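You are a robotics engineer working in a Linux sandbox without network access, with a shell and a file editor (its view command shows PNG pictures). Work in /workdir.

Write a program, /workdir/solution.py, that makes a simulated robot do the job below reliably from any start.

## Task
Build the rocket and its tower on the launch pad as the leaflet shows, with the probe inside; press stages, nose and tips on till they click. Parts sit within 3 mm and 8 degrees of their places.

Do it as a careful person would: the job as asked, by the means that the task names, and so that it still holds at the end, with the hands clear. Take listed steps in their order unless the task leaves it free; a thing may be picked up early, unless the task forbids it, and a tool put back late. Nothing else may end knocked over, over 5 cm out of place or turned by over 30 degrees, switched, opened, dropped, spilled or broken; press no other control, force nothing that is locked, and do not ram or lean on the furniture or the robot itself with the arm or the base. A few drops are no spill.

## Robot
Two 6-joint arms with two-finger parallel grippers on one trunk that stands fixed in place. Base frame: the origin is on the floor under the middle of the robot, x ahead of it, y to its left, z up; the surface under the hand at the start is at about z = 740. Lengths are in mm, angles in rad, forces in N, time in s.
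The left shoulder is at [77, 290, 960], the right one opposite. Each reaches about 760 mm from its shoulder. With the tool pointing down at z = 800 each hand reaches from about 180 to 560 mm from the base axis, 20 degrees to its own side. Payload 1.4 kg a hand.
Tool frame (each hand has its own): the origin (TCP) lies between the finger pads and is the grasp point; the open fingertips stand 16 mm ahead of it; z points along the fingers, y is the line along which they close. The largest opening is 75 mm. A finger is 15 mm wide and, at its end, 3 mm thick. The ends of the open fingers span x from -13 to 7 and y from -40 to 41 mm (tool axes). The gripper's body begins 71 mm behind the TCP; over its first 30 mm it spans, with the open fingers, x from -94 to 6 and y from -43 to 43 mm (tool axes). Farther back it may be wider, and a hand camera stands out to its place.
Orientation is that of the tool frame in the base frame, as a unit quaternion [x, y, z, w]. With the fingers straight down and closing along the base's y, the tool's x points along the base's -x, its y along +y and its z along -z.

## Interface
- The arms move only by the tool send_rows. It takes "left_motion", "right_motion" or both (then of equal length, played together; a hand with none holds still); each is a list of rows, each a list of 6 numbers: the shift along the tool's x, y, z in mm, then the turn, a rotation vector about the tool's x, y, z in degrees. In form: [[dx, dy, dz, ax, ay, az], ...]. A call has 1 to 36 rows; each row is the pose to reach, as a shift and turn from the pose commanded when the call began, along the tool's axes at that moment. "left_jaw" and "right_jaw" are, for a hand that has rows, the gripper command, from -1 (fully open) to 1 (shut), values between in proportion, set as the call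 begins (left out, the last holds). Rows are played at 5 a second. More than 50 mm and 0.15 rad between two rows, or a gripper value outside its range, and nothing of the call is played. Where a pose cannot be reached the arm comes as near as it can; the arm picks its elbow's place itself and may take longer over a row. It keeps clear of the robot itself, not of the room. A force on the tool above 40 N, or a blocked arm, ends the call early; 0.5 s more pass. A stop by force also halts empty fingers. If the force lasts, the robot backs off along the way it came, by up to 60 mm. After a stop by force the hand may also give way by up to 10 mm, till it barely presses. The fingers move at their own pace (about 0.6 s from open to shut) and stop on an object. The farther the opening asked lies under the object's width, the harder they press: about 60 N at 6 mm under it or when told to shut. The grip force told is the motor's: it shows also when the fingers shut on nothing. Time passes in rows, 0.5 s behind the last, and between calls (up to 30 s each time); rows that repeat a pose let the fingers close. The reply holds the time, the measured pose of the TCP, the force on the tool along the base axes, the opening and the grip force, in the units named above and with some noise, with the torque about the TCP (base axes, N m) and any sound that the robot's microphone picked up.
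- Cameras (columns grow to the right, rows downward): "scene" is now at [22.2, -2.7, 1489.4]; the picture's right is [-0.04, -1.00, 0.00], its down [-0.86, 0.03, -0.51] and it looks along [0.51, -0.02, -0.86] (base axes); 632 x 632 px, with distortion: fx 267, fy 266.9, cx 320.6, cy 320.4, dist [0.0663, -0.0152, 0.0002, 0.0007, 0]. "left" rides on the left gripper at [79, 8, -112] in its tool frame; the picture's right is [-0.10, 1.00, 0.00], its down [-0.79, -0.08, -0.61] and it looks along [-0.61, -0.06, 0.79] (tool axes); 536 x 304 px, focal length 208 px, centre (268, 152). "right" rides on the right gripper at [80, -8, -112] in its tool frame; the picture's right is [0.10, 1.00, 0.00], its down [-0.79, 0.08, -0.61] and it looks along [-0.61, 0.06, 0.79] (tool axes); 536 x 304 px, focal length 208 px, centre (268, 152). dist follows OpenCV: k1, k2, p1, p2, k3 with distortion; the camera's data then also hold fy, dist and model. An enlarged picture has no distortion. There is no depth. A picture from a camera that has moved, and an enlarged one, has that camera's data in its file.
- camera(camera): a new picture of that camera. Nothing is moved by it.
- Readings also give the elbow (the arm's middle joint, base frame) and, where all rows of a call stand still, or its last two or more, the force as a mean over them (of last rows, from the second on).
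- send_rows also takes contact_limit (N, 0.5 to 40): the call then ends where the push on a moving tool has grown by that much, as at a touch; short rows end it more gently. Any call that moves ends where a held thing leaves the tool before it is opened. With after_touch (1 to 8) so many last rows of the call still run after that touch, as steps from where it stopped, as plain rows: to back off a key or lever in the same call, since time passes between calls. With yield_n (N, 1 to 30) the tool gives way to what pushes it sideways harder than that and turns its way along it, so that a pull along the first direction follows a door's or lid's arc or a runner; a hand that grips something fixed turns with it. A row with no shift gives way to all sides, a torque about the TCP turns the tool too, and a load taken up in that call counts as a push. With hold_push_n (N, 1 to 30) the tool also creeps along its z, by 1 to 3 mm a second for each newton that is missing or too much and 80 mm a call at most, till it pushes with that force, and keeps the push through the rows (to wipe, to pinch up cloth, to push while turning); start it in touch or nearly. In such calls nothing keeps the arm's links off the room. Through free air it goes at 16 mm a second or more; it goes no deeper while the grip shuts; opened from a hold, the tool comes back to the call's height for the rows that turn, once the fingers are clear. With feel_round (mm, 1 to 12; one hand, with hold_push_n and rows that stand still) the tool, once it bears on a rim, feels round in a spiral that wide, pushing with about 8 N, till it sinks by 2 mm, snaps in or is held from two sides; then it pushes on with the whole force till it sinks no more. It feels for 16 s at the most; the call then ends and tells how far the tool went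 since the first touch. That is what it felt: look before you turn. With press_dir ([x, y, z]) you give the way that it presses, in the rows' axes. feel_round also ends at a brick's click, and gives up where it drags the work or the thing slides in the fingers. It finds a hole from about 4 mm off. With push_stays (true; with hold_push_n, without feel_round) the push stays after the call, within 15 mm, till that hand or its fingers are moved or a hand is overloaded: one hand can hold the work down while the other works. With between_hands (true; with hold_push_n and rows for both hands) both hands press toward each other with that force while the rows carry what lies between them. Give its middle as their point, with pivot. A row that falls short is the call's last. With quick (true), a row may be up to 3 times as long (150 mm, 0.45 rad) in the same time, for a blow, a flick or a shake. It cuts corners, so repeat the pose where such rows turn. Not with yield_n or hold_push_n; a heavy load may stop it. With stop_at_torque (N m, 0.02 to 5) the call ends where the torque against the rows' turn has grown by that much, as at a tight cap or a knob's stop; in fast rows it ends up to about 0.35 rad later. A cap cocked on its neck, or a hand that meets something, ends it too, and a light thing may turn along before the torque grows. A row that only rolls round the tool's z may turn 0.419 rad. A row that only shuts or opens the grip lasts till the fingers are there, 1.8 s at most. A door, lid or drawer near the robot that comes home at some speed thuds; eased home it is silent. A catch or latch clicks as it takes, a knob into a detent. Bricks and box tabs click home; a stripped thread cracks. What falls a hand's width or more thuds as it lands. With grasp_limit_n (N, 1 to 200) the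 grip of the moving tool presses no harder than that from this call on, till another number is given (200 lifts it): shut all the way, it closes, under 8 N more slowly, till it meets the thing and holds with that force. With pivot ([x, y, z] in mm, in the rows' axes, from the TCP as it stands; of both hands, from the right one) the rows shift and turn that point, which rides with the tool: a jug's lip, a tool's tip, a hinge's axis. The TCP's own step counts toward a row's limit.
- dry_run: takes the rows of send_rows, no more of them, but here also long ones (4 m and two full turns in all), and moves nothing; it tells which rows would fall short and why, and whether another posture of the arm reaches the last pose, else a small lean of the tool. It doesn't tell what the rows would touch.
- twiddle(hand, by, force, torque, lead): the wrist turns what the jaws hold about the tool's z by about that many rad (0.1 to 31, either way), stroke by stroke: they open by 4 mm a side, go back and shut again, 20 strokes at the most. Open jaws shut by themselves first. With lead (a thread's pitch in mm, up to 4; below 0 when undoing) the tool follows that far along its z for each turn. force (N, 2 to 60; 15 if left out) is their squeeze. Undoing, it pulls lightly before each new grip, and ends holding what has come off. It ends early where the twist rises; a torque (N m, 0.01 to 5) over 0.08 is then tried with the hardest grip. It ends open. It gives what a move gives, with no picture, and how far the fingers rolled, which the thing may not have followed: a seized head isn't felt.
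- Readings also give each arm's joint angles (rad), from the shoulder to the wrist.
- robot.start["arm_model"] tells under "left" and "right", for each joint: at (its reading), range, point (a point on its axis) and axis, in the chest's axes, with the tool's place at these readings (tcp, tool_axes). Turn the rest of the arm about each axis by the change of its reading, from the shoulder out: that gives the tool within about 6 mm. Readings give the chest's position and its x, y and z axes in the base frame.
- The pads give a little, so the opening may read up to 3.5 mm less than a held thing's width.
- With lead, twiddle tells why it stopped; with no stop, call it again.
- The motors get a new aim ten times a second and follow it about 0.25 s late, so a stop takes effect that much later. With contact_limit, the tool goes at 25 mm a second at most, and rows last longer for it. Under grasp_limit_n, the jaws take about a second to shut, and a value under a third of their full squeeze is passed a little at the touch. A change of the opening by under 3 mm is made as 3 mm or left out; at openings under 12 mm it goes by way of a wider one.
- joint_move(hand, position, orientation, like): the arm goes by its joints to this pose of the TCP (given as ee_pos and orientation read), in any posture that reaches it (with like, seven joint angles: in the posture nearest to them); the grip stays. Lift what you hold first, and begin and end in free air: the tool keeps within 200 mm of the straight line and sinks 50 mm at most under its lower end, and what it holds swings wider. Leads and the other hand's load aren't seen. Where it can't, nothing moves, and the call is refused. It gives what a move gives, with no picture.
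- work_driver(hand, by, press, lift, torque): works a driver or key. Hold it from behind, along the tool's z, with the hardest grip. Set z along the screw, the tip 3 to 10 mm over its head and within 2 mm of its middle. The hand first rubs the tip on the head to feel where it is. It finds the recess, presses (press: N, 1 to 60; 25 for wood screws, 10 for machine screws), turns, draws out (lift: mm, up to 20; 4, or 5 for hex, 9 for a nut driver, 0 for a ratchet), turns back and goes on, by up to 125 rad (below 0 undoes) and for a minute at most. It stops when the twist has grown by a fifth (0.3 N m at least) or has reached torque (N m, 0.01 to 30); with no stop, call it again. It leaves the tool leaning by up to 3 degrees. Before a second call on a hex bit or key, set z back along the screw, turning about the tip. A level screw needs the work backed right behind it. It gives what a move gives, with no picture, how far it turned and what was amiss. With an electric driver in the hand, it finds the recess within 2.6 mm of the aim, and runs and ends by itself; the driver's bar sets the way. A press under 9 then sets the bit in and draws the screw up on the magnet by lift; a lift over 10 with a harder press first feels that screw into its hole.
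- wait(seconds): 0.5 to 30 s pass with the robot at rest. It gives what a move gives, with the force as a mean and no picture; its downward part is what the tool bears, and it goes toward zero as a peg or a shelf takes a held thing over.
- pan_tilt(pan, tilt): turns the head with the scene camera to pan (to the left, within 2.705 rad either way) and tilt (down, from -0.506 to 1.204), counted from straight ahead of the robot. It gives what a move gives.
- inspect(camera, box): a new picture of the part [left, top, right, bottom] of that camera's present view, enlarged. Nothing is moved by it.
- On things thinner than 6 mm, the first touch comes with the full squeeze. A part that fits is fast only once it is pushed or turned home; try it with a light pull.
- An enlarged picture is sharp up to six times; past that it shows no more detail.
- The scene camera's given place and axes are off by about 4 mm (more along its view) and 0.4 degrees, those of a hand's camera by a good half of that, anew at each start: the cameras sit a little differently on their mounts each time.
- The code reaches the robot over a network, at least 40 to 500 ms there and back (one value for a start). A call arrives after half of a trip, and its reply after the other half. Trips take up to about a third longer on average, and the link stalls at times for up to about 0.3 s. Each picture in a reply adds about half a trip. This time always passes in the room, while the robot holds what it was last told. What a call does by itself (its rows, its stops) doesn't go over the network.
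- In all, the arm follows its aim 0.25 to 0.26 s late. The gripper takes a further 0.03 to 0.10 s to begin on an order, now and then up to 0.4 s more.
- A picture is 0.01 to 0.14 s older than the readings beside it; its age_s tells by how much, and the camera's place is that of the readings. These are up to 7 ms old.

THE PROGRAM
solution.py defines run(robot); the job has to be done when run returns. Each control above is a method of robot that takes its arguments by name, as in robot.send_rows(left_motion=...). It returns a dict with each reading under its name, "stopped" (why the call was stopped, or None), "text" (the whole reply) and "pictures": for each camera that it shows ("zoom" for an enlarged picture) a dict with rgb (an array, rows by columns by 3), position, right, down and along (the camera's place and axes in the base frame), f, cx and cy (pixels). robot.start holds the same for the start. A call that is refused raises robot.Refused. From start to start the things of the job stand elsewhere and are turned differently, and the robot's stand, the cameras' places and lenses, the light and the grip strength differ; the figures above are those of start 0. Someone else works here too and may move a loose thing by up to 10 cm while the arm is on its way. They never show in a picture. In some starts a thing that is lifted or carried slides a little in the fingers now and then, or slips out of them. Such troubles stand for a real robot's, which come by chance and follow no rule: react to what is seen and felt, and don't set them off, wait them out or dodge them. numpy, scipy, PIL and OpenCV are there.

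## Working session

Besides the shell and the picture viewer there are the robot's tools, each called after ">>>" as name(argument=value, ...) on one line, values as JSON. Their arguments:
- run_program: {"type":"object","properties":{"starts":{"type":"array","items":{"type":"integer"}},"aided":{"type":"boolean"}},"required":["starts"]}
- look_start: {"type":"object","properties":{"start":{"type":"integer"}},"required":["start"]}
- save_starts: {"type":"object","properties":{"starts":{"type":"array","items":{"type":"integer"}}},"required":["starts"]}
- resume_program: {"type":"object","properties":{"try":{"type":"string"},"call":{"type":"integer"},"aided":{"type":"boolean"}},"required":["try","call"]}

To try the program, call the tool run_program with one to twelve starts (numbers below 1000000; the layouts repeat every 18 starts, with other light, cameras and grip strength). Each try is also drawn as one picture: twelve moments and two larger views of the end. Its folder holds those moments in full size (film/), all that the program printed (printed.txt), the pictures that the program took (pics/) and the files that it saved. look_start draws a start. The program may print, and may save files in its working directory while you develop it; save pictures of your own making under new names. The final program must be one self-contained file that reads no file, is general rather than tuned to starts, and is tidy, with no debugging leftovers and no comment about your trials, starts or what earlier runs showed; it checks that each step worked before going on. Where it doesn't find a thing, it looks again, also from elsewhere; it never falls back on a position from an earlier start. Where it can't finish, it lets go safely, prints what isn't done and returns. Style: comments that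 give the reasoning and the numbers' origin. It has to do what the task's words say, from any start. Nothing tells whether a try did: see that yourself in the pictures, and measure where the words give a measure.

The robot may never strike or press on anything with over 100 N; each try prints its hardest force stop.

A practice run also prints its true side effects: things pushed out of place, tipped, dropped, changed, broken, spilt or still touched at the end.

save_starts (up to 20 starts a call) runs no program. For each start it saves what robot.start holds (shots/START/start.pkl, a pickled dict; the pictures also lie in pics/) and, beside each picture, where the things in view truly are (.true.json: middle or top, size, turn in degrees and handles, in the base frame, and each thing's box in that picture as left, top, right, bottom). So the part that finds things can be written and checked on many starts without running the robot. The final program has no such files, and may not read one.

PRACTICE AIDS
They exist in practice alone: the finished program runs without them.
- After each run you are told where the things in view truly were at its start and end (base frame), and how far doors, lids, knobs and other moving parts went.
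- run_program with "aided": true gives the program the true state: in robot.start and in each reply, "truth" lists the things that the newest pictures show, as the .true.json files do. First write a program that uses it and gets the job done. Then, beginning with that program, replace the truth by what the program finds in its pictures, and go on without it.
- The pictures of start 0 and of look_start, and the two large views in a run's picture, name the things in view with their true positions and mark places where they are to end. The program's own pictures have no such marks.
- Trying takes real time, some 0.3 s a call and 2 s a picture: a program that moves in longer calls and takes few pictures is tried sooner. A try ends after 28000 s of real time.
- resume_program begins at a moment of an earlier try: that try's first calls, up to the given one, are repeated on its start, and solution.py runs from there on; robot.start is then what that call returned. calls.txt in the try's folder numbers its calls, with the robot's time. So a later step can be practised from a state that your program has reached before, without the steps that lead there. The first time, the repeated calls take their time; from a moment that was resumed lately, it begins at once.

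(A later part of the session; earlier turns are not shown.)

```bash
cd /workdir && cat src/p9_job.py
```

```text
# ---------------------------------------------------------------------------
# Fitting a part into its seat
# ---------------------------------------------------------------------------

IN_HAND = spread((0.7, 1.5, 0.7), 1.0)          # just after the grip, along the tool's axes
IN_SEAT = spread((0.5, 0.5, 1.0), (0.25, 0.25, 0.4))    # the seats have about 0.3 mm of play
SWAY = spread((2.5, 2.5, 0.5), 0.2)     # the tower is loose in its socket, and leans toward its arm by up to 5 degrees
DROOP = spread((0.5, 4, 0.5), 0.2)     # and the arm is loose on the tower's post: it hangs by about 4 degrees
HOME = 1.5      # mm over its place up to which a part counts as seated: half of what the task allows


class Fitting:
    """Brings the part in a hand to `place` in the frame of `host`, or to `short` mm over it."""

    def __init__(self, scene, arm, host, place, short):
        self.scene, self.arm, self.host, self.place, self.short = scene, arm, host, place, short
        self.body, self.kind = arm.held, arm.held.kind
        self.foot = np.array([3.0 if self.kind is FIN else 0, 0, 0])    # the middle of what enters the seat
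        self.clicks, self.hold = arm.clicks, arm.held.T
        self.both_cameras = self.kind is TOWER_ARM      # the hand sees it end-on, the head from the side

    def seat(self):
        return self.host.world() @ self.place

    def tool_at(self, height):
        return self.seat() @ shift(0, 0, height) @ inverse(self.body.T)

    def offset(self):
        return apply(inverse(self.seat()) @ self.body.world(), self.foot) - self.foot

    def level(self):
        return self.offset()[2]

    def entered(self):
        """Within 7 mm sideways a part that misses its seat stands on it, within 15 mm one that goes on a stud.
        A tip grips its stud from 2 mm down, and gets no farther till it is pressed."""
        level, aside = (self.kind.depth - 1, 15) if self.kind.clicks else (0.7 * self.kind.depth, 7)
        return self.level() < level and np.linalg.norm(self.offset()[:2]) < aside

    def look(self):
        """Measures the part and the seat in one picture: what is wrong with the arm then drops out."""
        scene, arm = self.scene, self.arm
        scene.check_hold(arm)
        below = apply(self.seat(), self.kind.shape.corners - [0, 0, 25])
        points = np.vstack([scene.outline(self.body), below[below[:, 2] > TABLE_Z]])
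        self.body.loosen(0.1 * IN_HAND, inverse(self.body.T) @ shift(*PINCH))
        if self.both_cameras:
            scene.compare(scene.head_picture(points), scene.head, self.body)
        return self.body in scene.compare(scene.picture(arm, points), arm.camera, self.body)

    def check_grip(self):
        """With the part slid in the fingers, the hand may not fit in beside the seat any more."""
        if np.linalg.norm(twist_of(shift(*-PINCH) @ self.body.T @ inverse(self.hold) @ shift(*PINCH)) / spread(5, 3)) > 1:
            raise Mishap(f'the {self.kind.name} has slid in the fingers')

    def note(self, what):  # dev
        DEV.log('   ', what, self.offset(), twist_of(inverse(self.seat()) @ self.body.world())[:3] / DEG, 'F', DEV.force(self.arm))  # dev

    def unsettle_host(self):
        if self.host.kind is TOWER:
            self.scene.right_tower(self.host)
        for body in self.host.line()[:-1]:
            body.loosen(0.4 * IN_SEAT)

    def approach(self):
        self.unsettle_host()
        self.host.doubts = 0
        self.scene.travel(self.arm, self.arm.joints_above(self.tool_at(self.kind.depth + 4), 18))
        self.scene.look_round(self.arm)
        if not self.look():
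            self.arm.sound = False
            raise Setback(f'the {self.kind.name} does not show in the hand')
        if self.host.doubts > 1:
            raise Mishap(f'the {self.host.kind.name} is not as it was left')
        self.check_grip()

    def align(self, aside):
        """Hovers 5 mm over the seat, such that the shoulder alone can lower the part onto it, `aside` of its
        middle: one joint moves far more truly than six. Gives the shoulder's turn for that."""
        arm, depth = self.arm, self.kind.depth
        arm.line_to(shift(*aside) @ self.tool_at(depth + 6), 8.0)
        looked = False
        for k in range(18):
            miss, J = arm.miss(shift(*aside) @ self.tool_at(depth), apply(self.body.T, self.foot))
            gap, drop = -miss[5], J[:, 1] / -J[5, 1]
            # The chamfers take in about 1 mm; what the joints cannot do at once is asked for less and less.
            allowed = spread((1.0, 1.0, 30 if self.kind.round else 1.2), 0.45) * (1 + 0.08 * k)
            weigh = (np.eye(6) + np.outer(drop, np.eye(6)[5])) / allowed[:, None]
            weigh[5, 5] = 1 / 4
            DEV.log('    hover', ((miss - gap * drop) / spread(1, 1))[:5], gap, looked)  # dev
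            if gap < 1.5:
                arm.follow([arm.q + np.eye(6)[1] * (5 - gap) / J[5, 1]], 4.0)
                looked = False
            elif k > 0 and not arm.nudge(miss - 5 * drop, J, weigh):
                looked = False
            elif looked and k > 0:
                break
            else:
                self.look()
                looked = True
        self.check_grip()
        if np.linalg.norm((miss - gap * drop)[3:]) > 4:
            raise Setback(f'the {self.kind.name} does not come over its seat')
        return (max(gap, 0) + 3) / -J[5, 1]

    def push(self, q, force, jab=False):
        return self.arm.push(q, -force * self.seat()[:3, 2], apply(self.body.T, self.foot), jab)

    def joints_toward(self, height):
        """The joints for another level, with the part left where the seat has guided it sideways. But a
        booster leans away under a push, so a tip is kept over its place."""
        now = self.arm.world() if self.kind is TIP else self.tool_at(self.level())
        change = self.arm.joints_for(self.tool_at(height)) - self.arm.joints_for(now)
        return self.arm.q + np.nan_to_num(change)

    def slide(self, forces):
        """Pushes the part down 6 mm at a time, with the next force whenever it has stuck."""
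        forces = list(forces)
        while forces and (level := self.level()) > self.short + 0.7:
            self.push(self.joints_toward(max(level - 6, self.short - 1)), forces[0])
            self.note('slide %d' % forces[0])  # dev
            if level - self.level() < 1.5:
                forces.pop(0)
        self.push(self.arm.q, 1.5)
        self.arm.loosen(0.15 * DEG)
        if self.host.kind is TOWER:
            self.host.loosen(0.5 * SWAY)
        self.look()
        self.note('slid')  # dev

    def lifts_host(self):
        """A tip that has gripped its stud after all takes the booster up with it. That is then put back."""
        seated = self.host.T
        self.host.loosen(JOLTED)
        self.scene.look_at(self.arm, self.host)
        lifted = self.host.T[2, 3] > seated[2, 3] + 3
        DEV.log('    lifts host', lifted, self.host.T[:3, 3] - seated[:3, 3])  # dev
        self.host.put(self.host.parent, seated, IN_SEAT)
        if lifted:
            self.arm.line_to(self.tool_at(self.kind.depth - 4), 4.0, free=False)
        return lifted

    def enter(self):
        """The hand's camera judges distance least well. So later tries begin a little farther or nearer,
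        and the head looks on too."""
        away = unit((self.seat() - self.arm.camera.world())[:3, 3] * [1, 1, 0])
        for k, aside in enumerate((0, 0, 1.3, -1.3, 2.6, -2.6)):
            turn = self.align(aside * away)
            self.arm.follow([self.arm.q + np.eye(6)[1] * turn], 4.0, free=False)
            self.note('landed')  # dev
            if self.kind.round:
                self.place = self.place @ rot(2, yaw_of(inverse(self.seat()) @ self.body.world()))
            self.slide((4, 6, 8, 11))
            if self.kind.clicks and (k == 3 or self.kind is TIP) and not self.entered():
                self.slide((16, 22))
            if self.entered() or self.arm.clicks > self.clicks:
                return
            self.body.loosen(0.5 * IN_HAND, inverse(self.body.T) @ shift(*PINCH))
            self.arm.line_to(shift(0, 0, 7) @ self.arm.world(), 8.0)
            if self.kind is TIP and self.lifts_host():
                return
            self.unsettle_host()
            self.both_cameras = True
            self.look()
        self.arm.line_to(self.tool_at(self.kind.depth + 15))
        self.arm.sound = False
        raise Setback(f'the {self.kind.name} does not go in')

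    def press(self, regripped):
        """Ever harder till the click. A stretched arm counts as blocked once it has pushed with about 28 N
        for 0.4 s: what is needed beyond that is given in short jabs. A hand that lies nearly level is
        blocked by half as much: it only sets the part on, to be taken again from above."""
        arm, q, blocked = self.arm, self.joints_toward(-1), False
        most = 28 / strain(arm.q[None], apply(inverse(arm.base), self.seat()[:3, 3]))[0] ** 0.25
        for force in (12, 16, 20, 24, 28, 33, 38, 43) if regripped or most > 18 else (0.75 * most,):
            if arm.clicks == self.clicks:
                blocked |= not self.push(q, force, jab=blocked)
                self.note('press %d' % force)  # dev
        self.push(arm.q, 1.5)
        arm.loosen(0.2 * DEG)

    def run(self):
        scene, arm, body = self.scene, self.arm, self.body
        try:
            if not (regripped := self.entered()):
                self.approach()
                self.enter()
            if self.kind.clicks:
                self.press(regripped)
            elif self.level() > self.short + HOME:
                self.slide((8, 12, 16))
        finally:
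            body.clicked |= arm.clicks > self.clicks
        # What is let go short of its place may slide on.
        level = 0 if body.clicked else max(self.level(), 0)
        self.push(arm.q, 0)
        body.put(self.host, self.place @ shift(0, 0, level / 3), spread((1, 1, 2), (0.6, 0.6, 1.5 + level / 2)))
        if body.kind is TOWER_ARM:
            # Its hub is loose on the post, and its weight tips it by 4 degrees about the hub's edge.
            body.T = body.T @ shift(11, 0, 0) @ rot(1, 3 * DEG) @ shift(-11, 0, 0)
            self.host.loosen(SWAY)
        scene.release(arm)
        self.note('left')  # dev


# ---------------------------------------------------------------------------
# The job
# ---------------------------------------------------------------------------

Route = collections.namedtuple('Route', 'cost body arm grip width sound target turn short')


class Job(Scene):
    MOVES_A_STEP = 24       # picks, put-downs and setbacks after which a step is given up

    def __init__(self, robot):
        super().__init__(robot)
        self.placed = [None] * len(STEPS)
        self.pad.built = True
        self.troubles, self.attempt = [], None
        self.moves = collections.Counter()

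    # -- the leaflet --

    def open_steps(self):
        return [step for step, body in enumerate(self.placed) if not (body and body.built)]

    def host(self, step):
        return self.pad if STEPS[step][1] is None else self.placed[STEPS[step][1]]

    def goal(self, step):
        _, below, place = STEPS[step]
        return (self.pad.world() if below is None else self.goal(below)) @ place

    def right_tower(self, tower):
        """Without its arm, the tower stands about upright again."""
        tower.put(self.pad, STEPS[self.placed.index(tower)][2], 0.5 * SWAY)

    def loose(self):
        return [body for body in self.bodies() if not body.built and body.kind is not RACK]

    def room_at(self, step, body):
        """The room when a step has come: earlier parts are in their places then, and gone from the table."""
        to_do = self.open_steps()
        gone = {STEPS[k][0] for k in to_do if k < step} - {STEPS[step][0]}
        others = [b for b in self.bodies() if b is not body and b.kind not in gone and not (b.built and b.parent)]
        return np.vstack([b.kind.room(b.world()) for b in others] + [self.clutter]
                         + [kind.room(self.goal(k)) for k, (kind, _, _) in enumerate(STEPS) if k < step or k not in to_do])

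    # -- choosing --

    def handled_as(self, body):
        return FLAT_FIN if body.kind is FIN and body.parent is None and body.world()[2, 2] < 0.7 else body.kind

    def route(self, body, step, detours=True):
        """The next leg on the cheapest way of a body to its seat in a step."""
        kind, room, later = body.kind, self.room(body), self.room_at(step, body)
        held = isinstance(body.parent, Arm)
        router = Router(self.arms, self.handled_as(body), self.troubles, body if held else None)
        start = router.hand(body.parent) if held else router.station(body.world(), room)
        if router.kind is FLAT_FIN:
            cost, (i, g) = best_move(start, start)
            return Route(cost, body, self.arms[i], router.grips[g], router.widths[g], False, start, None, 0)
        target = end = router.seat(self.goal(step), later)
        now = step == self.open_steps()[0]
        cost = best_move(start, end)[0] if now else np.inf
        if detours and cost > 2 * MOVE_COST and np.isfinite(start.cost.min()):
            lying = [rest for rest in kind.rests[1:] if abs(rest[2, 2] - body.world()[2, 2]) < 0.09][:2]
            stations = router.between(self.spots, np.vstack([room, later]), lying)
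            if kind is TOWER_ARM and now:
                # On the tower but turned wrongly, it can be taken flatter than from the table.
                turned = [router.seat(end.T @ Q, room) for Q in QUARTERS[1:]]
                stations += [station._replace(cost=station.cost + MOVE_COST) for station in turned]
            around, first = best_detour(start, end, stations)
            if around < cost:
                cost, target = around, first
        i, g = best_move(start, target)[1]
        grip = router.grips[g] if held else kind.alike[start.turn[i, g]] @ router.grips[g]
        return Route(cost, body, self.arms[i], grip, router.widths[g], router.sound[g], target,
                     kind.alike[target.turn[i, g]], target.short[i, g])

    def last_step_for(self, body):
        return [step for step in self.open_steps() if STEPS[step][0] is body.kind][-1]

    def graspable(self, body, room):
        return np.isfinite(Router(self.arms, self.handled_as(body)).station(body.world(), room).cost.min())

    def make_way(self, body, depth=2):
        """A route that takes off a neighbour which keeps the hand from a body, or else a neighbour of that;
        None if there is none."""
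        if not depth or self.graspable(body, self.room(body)):
            return None
        near = sorted(self.loose(), key=lambda other: np.linalg.norm((self.middle(other) - self.middle(body))[:2, 3]))
        in_the_way = [other for other in near[1:7] if other.kind is not body.kind and self.graspable(body, self.room(body, other))]
        for other in in_the_way:
< truncated lines 296-415 >
...bts:
            body.doubts = 2
            raise Setback(f'the {body.kind.name} is not between the fingers')
        self.centre(arm, body, G)
        if self.handled_as(body) is FLAT_FIN:
            arm.line_to(shift(0, 0, -6) @ arm.world(), 3.0, free=False)     # till the fingertips touch the ground
        self.grasp(arm, body, G, route.width, route.sound)
        if lift:
            body.clicked = False
            arm.line_to(shift(0, 0, 25) @ arm.world(), 10.0)
            if body.kind is TOWER_ARM and parent:
                self.right_tower(parent)
            self.check_hold(arm)
            before = body.T  # dev
            arm.sound &= self.look_at(arm, body) or body in self.observe(self.head_picture(self.outline(body)), self.head, [body])
            DEV.log('  lifted', arm.sound, twist_of(inverse(before @ G @ shift(*PINCH)) @ body.T @ G @ shift(*PINCH)) / spread(1, 1), arm.opening)  # dev

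    def hand_over(self, giver, step):
        """The other hand takes a fin, which is held by the ends of its root, by its faces."""
        body, taker = giver.held, self.arms[giver is self.arms[0]]
        air = np.minimum(*(hands_apart(FIN.grips @ shift(0, 0, -back), 24, hand_balls(inverse(body.T)[None], 55))
                           for back in (0, 25)))
        seat = Router([taker], FIN).seat(self.goal(step), self.room_at(step, body)).cost[0]
        costs = np.where(air > 5, 20 * np.exp(-air / 6) + np.minimum(seat, 3 * MOVE_COST), np.inf)
        for G in FIN.grips[np.argsort(costs)[:min(np.isfinite(costs).sum(), 6)]]:
            if (place := meeting(giver, taker, G, self.room(body), self.rng)) is not None:
                break
        else:
            self.lay_down(giver)
        DEV.log('== hand over', giver.name, 'G', G[:3, 2], apply(G, PINCH), 'at', place[:3, 3], np.sort(costs)[:3], 'call', DEV.calls)  # dev
        self.travel(giver, giver.joints_for(place @ inverse(body.T)))
        self.look_at(giver, body)
        self.move(taker, taker.joints_above(body.world() @ G @ shift(0, 0, -STAND_BACK), 0), **taker.jaw(24))
        try:
            for back in (40, 20, 0):
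                if not self.look_at(taker, body) and back < 40:
                    raise Setback('the other hand does not see the fin')
                taker.line_to(body.world() @ G @ shift(0, 0, -back), 8.0)
            self.look_at(taker, body)
            self.centre(taker, body, G)
            taker.grip(0)
            if abs(taker.opening - 3) > 1.5:
                raise Setback('the other hand has missed the fin')
            self.grasp(taker, body, G, 4.1, True)
            giver.held = None
        finally:
            empty = taker if giver.held else giver
            empty.grip(24 if giver.held else 53)
            empty.line_to(empty.world() @ shift(0, 0, -STAND_BACK), 8.0)
            self.park(empty)
        body.loosen(SLID / 2, G @ shift(*PINCH))
        self.check_hold(taker)
        taker.sound &= self.look_at(taker, body)

    def release(self, arm):
        """Opens the hand, lifts it off the part and checks that the part has stayed."""
        body, arm.held = arm.held, None
        arm.grip(self.opening(arm.world(), arm.opening + 1, body))
        arm.line_to(shift(0, 0, self.over(arm.world(), body) + 12) @ arm.world(), 10.0)
        if not self.look_at(arm, body) and not self.look_for(body):
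            body.doubts = 2
            raise Setback(f'the {body.kind.name} is not where it was let go')

    def put_down(self, arm, T):
        body = arm.held
        self.travel(arm, arm.joints_above(T @ inverse(body.T), 30))
        self.check_hold(arm)
        self.look_round(arm)
        self.look_at(arm, body)
        arm.line_to(shift(0, 0, 7) @ T @ inverse(body.T), 10.0)
        # The joints' springs turn the 4 mm too many into a push of a newton or two.
        arm.line_to(shift(0, 0, -4) @ T @ inverse(body.T), 4.0, free=False)
        now = body.world()
        DEV.log('  put down', twist_of(inverse(T) @ now) / spread(1, 1), DEV.force(arm))  # dev
        arm.push(arm.q, np.zeros(3), PINCH)
        self.rest(body, shift(*(now - T)[:2, 3], 0) @ T, ON_TABLE)
        self.release(arm)

    def lay_down(self, arm):
        """For a hold that is good for nothing: lowers it on a free spot till the hand sinks no more."""
        body, room = arm.held, self.room(arm.held)
        spots = self.spots[np.argsort(np.linalg.norm(self.spots - arm.world()[:3, 3], axis=1)
                                      - 5 * np.minimum(distances(self.spots, room), 130))]
        for spot in spots:
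            T = on_table(*spot[:2], np.arctan2(*(spot - arm.base[:3, 3])[1::-1])) @ rot(1, -20 * DEG) @ TOOL_DOWN
            if all(np.isfinite(posture_cost(arm.joints_for(shift(0, 0, up) @ T))) for up in (20, 120)):
                self.travel(arm, arm.joints_above(T, 120))
                break
        for _ in range(25):
            height = arm.world()[2, 3]
            arm.line_to(shift(0, 0, -8) @ arm.world(), 4.0, free=False)
            if arm.world()[2, 3] > min(height - 3, height * (height > TABLE_Z + 30)):
                break
        self.lose(arm)
        raise Mishap(f'the {body.kind.name} has been laid down unseen')

    def advance(self, step):
        """One move toward a step: a pick, a put-down or the fitting."""
        for body in self.bodies():
            if body.parent is None and body is not self.pad:
                self.unsettle(body, 0.12 * ON_TABLE)
        holder = next((arm for arm in self.arms if arm.held), None)
        if holder:
            self.check_hold(holder)
            body = holder.held
            if body.kind is FIN and abs(holder.opening - 38) < 3:
                return self.hand_over(holder, step)
            route = self.route(body, step if body.kind is STEPS[step][0] else self.last_step_for(body))
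        else:
            route = self.choose(step)
        if holder and (np.isinf(route.cost) or body.doubts > 3):
            self.lay_down(holder)
        if route is None or np.isinf(route.cost):
            self.moves[step] += 4       # so that this is tried a few times only
            raise Setback(f'no way is found to fit the {STEPS[step][0].name}')
        arm, body = route.arm, route.body
        self.attempt = arm, (route.target.T @ route.turn if holder else body.world()) @ route.grip
        tool = self.attempt[1]  # dev
        DEV.log('== step', step, 'deliver' if holder else 'pick', body.kind.name, arm.name, 'cost', route.cost, 'lean', round(np.degrees(np.arctan2(-tool[2, 0], -tool[2, 2]))), 'at', tool[:3, 3].round(), 'seat' if route.target.seat else 'table', 'short', route.short, 't', DEV.clock(), 'call', DEV.calls)  # dev
        if not holder:
            self.pick(route, lift=not (route.target.seat and self.in_seat(body, step)))
        elif route.target.seat:
            body.relabel(inverse(route.turn))
            place = STEPS[step][2] @ inverse(self.goal(step)) @ route.target.T
            Fitting(self, arm, self.host(step), place, route.short).run()
        else:
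            self.put_down(arm, route.target.T @ route.turn)

    def recheck(self, body):
        """Looks again at a part that should be in a seat. If it is not home there, its step is open again."""
        body.loosen(JOLTED)
        body.built = False
        body.doubts = 0 if self.look_for(body) else 2
        if body in self.placed:
            self.accept(self.placed.index(body))

    def seek_in_seat(self, step, within):
        """A part that was last seen `within` so many mm of the step's seat may have dropped into it."""
        kind, _, place = STEPS[step]
        for body in self.unsure():
            if body.kind is kind and np.linalg.norm((body.world() - self.goal(step))[:2, 3]) < within:
                if kind is TOWER_ARM:
                    place = min((place @ Q for Q in QUARTERS), key=lambda T: np.linalg.norm(self.host(step).world() @ T - body.world()))
                body.put(self.host(step), place @ shift(0, 0, kind.depth / 3), spread(0, (0, 0, kind.depth / 3)))
                body.lost = False
                self.recheck(body)
                body.lost = body.doubts > 0
                return

    def recover(self, step):
        """Lifts the hands, and finds what is lost or in doubt: from the hand, from the head, from all round."""
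        away = [arm for arm in self.arms if not arm.parked()]
        for arm in away:
            self.check_hold(arm)
            if arm.world()[2, 3] < TABLE_Z + 200:
                with contextlib.suppress(Setback):
                    arm.follow(climb(arm, arm.q)[:4], 10.0, free=False)
            self.check_hold(arm)
        self.seek_in_seat(step, 15)
        for arm in away:
            self.glance(arm)
        if self.unsure():
            self.survey()
            self.search()
        host = self.host(step)
        if host.doubts > 1 and host is not self.pad:
            self.recheck(host)
        self.seek_in_seat(step, np.inf)
        for body in self.unsure():
            body.doubts = 1     # it may only be hidden

    def prepare(self):
        """Finds the things and calibrates the hands' cameras on them. True if the pad has been found."""
        for _ in range(3):
            try:
                self.survey()
                if self.pad.lost:
                    self.search()
                if not self.pad.lost:
                    for arm in self.arms:
                        self.calibrate(arm)
                    break
            except (Setback, self.robot.Refused) as setback:
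                DEV.log('!! SETBACK', setback)  # dev
                print('Setback:', setback)
        return not self.pad.lost

    def build(self):
        shaken = bool(self.unsure())
        while (steps := self.open_steps()) and self.moves[step := steps[0]] < self.MOVES_A_STEP:
            try:
                self.attempt = None
                fitting = any(arm.held and self.in_seat(arm.held, step) for arm in self.arms)
                if shaken or (not fitting and any(not body.lost for body in self.unsure())):
                    shaken = False
                    DEV.log('== recover', [b.kind.name for b in self.unsure()])  # dev
                    self.recover(step)
                elif not self.accept(step):
                    DEV.checkpoint(self)  # dev
                    self.moves[step] += 1
                    self.advance(step)
            except (Setback, self.robot.Refused) as setback:
                DEV.log('!! SETBACK', setback)  # dev
                print('Setback:', setback)
                if self.attempt and not isinstance(setback, Mishap):
                    self.troubles.append(self.attempt)
                self.moves[step] += self.attempt is None
                shaken = True

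    # -- the end --

    def tower_off(self):
        """How far the tower's lean takes its top from its place (mm). Along its view the head sees that
        so poorly that it counts half."""
        top = (0, 0, TOWER.height)
        return np.linalg.norm((apply(self.placed[-2].world(), top) - apply(self.goal(len(STEPS) - 2), top)) * [0.5, 1, 0])

    def straighten(self, push):
        """Its arm tips the tower toward the rocket till it bears on its socket's wall. Tilted back by a
        finger, it levers its foot up to that wall; let down slowly, it then stays upright."""
        upright, router, room = self.goal(len(STEPS) - 2), Router(self.arms, ASTRIDE), self.room(self.placed[-1])
        before, astride, back, clear = shift(-45, 0, 0), shift(0, 0, 0), shift(0, 12 + push, 0), shift(0, 3, 0)
        cost = sum(router.costs(upright @ place, room, 0, False)[0] for place in (before, astride, clear))
        if np.isinf(cost.min()):
            raise Setback('no hand gets at the tower')
        i, g = np.unravel_index(cost.argmin(), cost.shape)
        arm, G = self.arms[i], ASTRIDE.grips[g]
        DEV.log('== straighten', arm.name, cost.min(), G[:3, 2])  # dev
        self.travel(arm, arm.joints_above(upright @ before @ G, 0), **arm.jaw(48))
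        self.look_round(arm)
        try:
            for place, step in ((before, 8.0), (astride, 8.0), (astride, 4.0), (back, 3.0), (clear, 0.8)):
                arm.line_to(self.goal(len(STEPS) - 2) @ place @ G, step, free=step > 3)
                if place is astride:
                    self.look_round(arm)
                DEV.log('   hand at', apply(inverse(self.goal(len(STEPS) - 2)) @ arm.world(), PINCH))  # dev
        finally:
            arm.line_to(upright @ before @ clear @ G, 8.0)

    def passes(self):
        """The last look, from the head. A part that is not in its place has its step opened again;
        tail, fins and probe are locked in by the parts over them."""
        for arm in self.arms:
            self.park(arm)
        tower, beam = self.placed[-2:]
        tower.loosen(SWAY)
        beam.loosen(DROOP, shift(11, 0, 0))
        for body in self.placed:
            body.doubts = 0
        self.compare(self.head_picture(np.vstack([self.outline(body) for body in self.placed])), self.head)
        for body in self.placed[::-1]:
            if body.doubts and body.kind not in (TAIL, FIN, PROBE):
                DEV.log('!! last look doubts', body.kind.name)  # dev
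                self.recheck(body)
                if body.doubts and not body.kind.clicks:
                    self.rest(body, body.world(), ON_TABLE)
                    body.lost = True
        DEV.log('== last look: tower off', self.tower_off(), [(x['centre'], x['tilt']) for x in self.robot.truth or [] if 'tower' in x['name']], self.pad.world()[:3, 3])  # dev
        return not self.open_steps() and self.tower_off() < 2

    def work(self):
        if self.prepare():
            self.complete()

    def complete(self):
        # A push of 6.5 mm tilts the tower by 3.8 degrees; its play is about 2.
        for push in (6.5, 8, 9, 9, None):
            self.build()
            try:
                if self.open_steps() or self.passes():
                    return
                if push and not self.open_steps():
                    DEV.checkpoint(self)  # dev
                    self.straighten(push)
            except Setback as setback:
                DEV.log('!! SETBACK', setback)  # dev
                print('Setback:', setback)

    def finish(self):
        """Lays down what is still held, takes the hands away and tells how far the job has got."""
        for arm in self.arms:
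            with contextlib.suppress(Setback, self.robot.Refused):
                if arm.held:
                    self.lay_down(arm)
            with contextlib.suppress(Setback, self.robot.Refused):
                self.park(arm)
        if undone := [STEPS[step][0].name for step in self.open_steps()]:
            print('Not done:', ', '.join(undone))
        elif self.tower_off() > 3:
            print('All is built, but the tower is not upright.')
        else:
            print('The rocket and its tower are built.')
```

```bash
cd /workdir && sed -n 294,418p src/p9_job.py
```

```text
        in_the_way = [other for other in near[1:7] if other.kind is not body.kind and self.graspable(body, self.room(body, other))]
        for other in in_the_way:
            if np.isfinite((route := self.route(other, self.last_step_for(other))).cost):
                return route
        return next(filter(None, (self.make_way(other, depth - 1) for other in in_the_way)), None)

    def choose(self, step):
        """First comes any part that the growing rocket would put out of reach, then the part of this step."""
        for body in self.loose():
            if body.kind not in (FIN, STEPS[step][0]):
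                later = self.last_step_for(body)
                if not self.graspable(body, self.room_at(later, body)):
                    route = self.route(body, later)
                    if route := route if np.isfinite(route.cost) else self.make_way(body):
                        return route
        options = [body for body in self.loose() if body.kind is STEPS[step][0]]
        # One that is in this seat already is finished first; next comes one that has fallen, before it is built in.
        options = ([body for body in options if self.in_seat(body, step)]
                   or [body for body in options if body.world()[2, 2] < 0.7 and self.graspable(body, self.room(body))]
                   or options)
        routes = [self.route(body, step, detours=False) for body in options]
        if min((route.cost for route in routes), default=0) > 2 * MOVE_COST:
            routes = [self.route(body, step) for body in options]
        routes = [route for route in routes if np.isfinite(route.cost)] or filter(None, map(self.make_way, options))
        return min(routes, key=lambda route: route.cost, default=None)

    def in_seat(self, body, step, level=None):
        """Is it in this step's seat, and not over `level` mm short of home (or else: at all entered)?"""
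        seat = self.host(step).world() @ STEPS[step][2]
        off = inverse(seat) @ body.kind.nearest(body.world(), seat)
        return (np.linalg.norm(off[:2, 3]) < 3 and off[2, 3] < (level or body.kind.depth - 1)
                and np.linalg.norm(twist_of(off)[:3]) < 8 * DEG)

    def accept(self, step):
        """Ticks a step off if its part has been seen at home, having clicked where it should. One that
        will go no farther in try after try may be nearly the task's 3 mm short."""
        level = min(HOME + 0.15 * self.moves[step], 2.8)
        for body in self.loose():
            if (body.kind is STEPS[step][0] and body.parent is self.host(step) and not body.doubts
                    and body.clicked >= body.kind.clicks and self.in_seat(body, step, level)):
                body.relabel(inverse(body.T) @ body.kind.nearest(body.T, STEPS[step][2]))
                body.settle(STEPS[step][2], IN_SEAT * (1, 1, 10 if body.kind.round else 1, 1, 1, 1))
                body.built, self.placed[step] = True, body
                return True
        return False

    # -- handling --

    def opening(self, tool, width, body):
        """As wide round a part as the neighbours allow, up to 13 mm a side."""
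        room = self.room(body)
        gap = next((gap for gap in (13, 10, 7.5, 6) if np.isfinite(hand_cost(tool[None], width + 2 * gap + 2, room)[0])),
                   FINGER_GAP - 0.5)
        return min(width + 2 * gap, FULL_OPENING)

    def over(self, tool, body):
        """How far the tool has to rise for the fingertips to be over a body."""
        return self.outline(body)[:, 2].max() - apply(tool, PINCH)[2] + 10

    def check_hold(self, arm):
        """Shut on nothing, the fingers read about 0; the thinnest part, a fin, reads 3 mm. After
        a slip they may have caught the part's top where it landed."""
        body = arm.held
        if body and (arm.slipped or arm.opening < 1.5):
            self.lose(arm)
            raise Mishap(f'the {body.kind.name} is not in the hand')
        if body and abs(arm.opening - arm.width) > 2.5:
            arm.sound = False

    def lose(self, arm):
        body, arm.held, arm.slipped = arm.held, None, False
        self.rest(body, body.world(), ON_TABLE)
        body.lost = True
        arm.grip(arm.width + 2 * FINGER_GAP)

    def centre(self, arm, body, G):
        """Brings the open fingers to the grip G on a body, to within 1.5 to 3 mm and 2 to 3 degrees."""
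        axes = (body.world() @ G)[:3, :3].T
        weigh = np.zeros((7, 6))
        weigh[:3, :3], weigh[3:6, 3:], weigh[6, 5] = axes / (np.c_[2, 3, 2].T * DEG), axes / np.c_[3, 1.5, 3].T, 1 / 1.5
        for k in range(6):
            miss, J = arm.miss(body.world() @ G, PINCH)
            if arm.nudge(miss, J, weigh / (1 + 0.1 * k)):
                break
        DEV.log('  centred after', k, miss / spread(1, 1))  # dev

    def grasp(self, arm, body, G, width, sound):
        """Shuts the fingers. The pads centre the part and square it up; its place and turn in their plane stay."""
        arm.grip(0)
        DEV.log('  gripped', arm.opening)  # dev
        if isinstance(body.parent, Body):
            self.unsettle(body.parent, 0.3 * ON_TABLE if body.kind is FIN else IN_SEAT)
        pinch, middle = shift(*PINCH), shift(*apply(G, PINCH))
        off = twist_of(inverse(arm.world() @ pinch) @ body.world() @ G @ pinch) * [0, 1, 0, 1, 0, 1]
        askew = body.kind is TOWER_ARM and not sound
        if askew:
            G = middle @ rot(2, -wrap(np.arctan2(-G[0, 1], G[1, 1]), np.pi)) @ inverse(middle) @ G
        body.put(arm, pinch @ small_pose(off) @ inverse(G @ pinch), IN_HAND, G @ pinch)
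        if not sound:
            body.loosen(spread((2, 2, 15 * askew), 2), middle)
        arm.held, arm.sound, arm.width = body, sound, width - 1     # the pads give by 1 mm
        self.check_hold(arm)

    def pick(self, route, lift):
        arm, body, G, parent = route.arm, route.body, route.grip, route.body.parent
        tool = body.world() @ G
        self.travel(arm, arm.joints_above(tool, self.over(tool, body) + 15),
                    **arm.jaw(self.opening(tool, route.width, body)))
        for _ in range(3):
            if body not in self.look_round(arm) and not self.look_at(arm, body):
                body.doubts = 2
                raise Mishap(f'the {body.kind.name} is not where it was')
            if np.linalg.norm(twist_of(inverse(tool) @ body.world() @ G) / spread(8, 20)) > 1:
                return      # so far from where it was thought to be, it may need another grip
            # The fingers come straight down on either side of it.
            miss, _ = arm.miss(body.world() @ G, PINCH)
            if (aside := np.linalg.norm(miss[3:5])) > 2.5:
                arm.line_to(shift(0, 0, -miss[5]) @ body.world() @ G)
            if aside < 7:
                break
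        arm.line_to(shift(0, 0, 1.5) @ body.world() @ G)
        if not self.look_at(arm, body) and body.doubts:
            body.doubts = 2
            raise Setback(f'the {body.kind.name} is not between the fingers')
        self.centre(arm, body, G)
```

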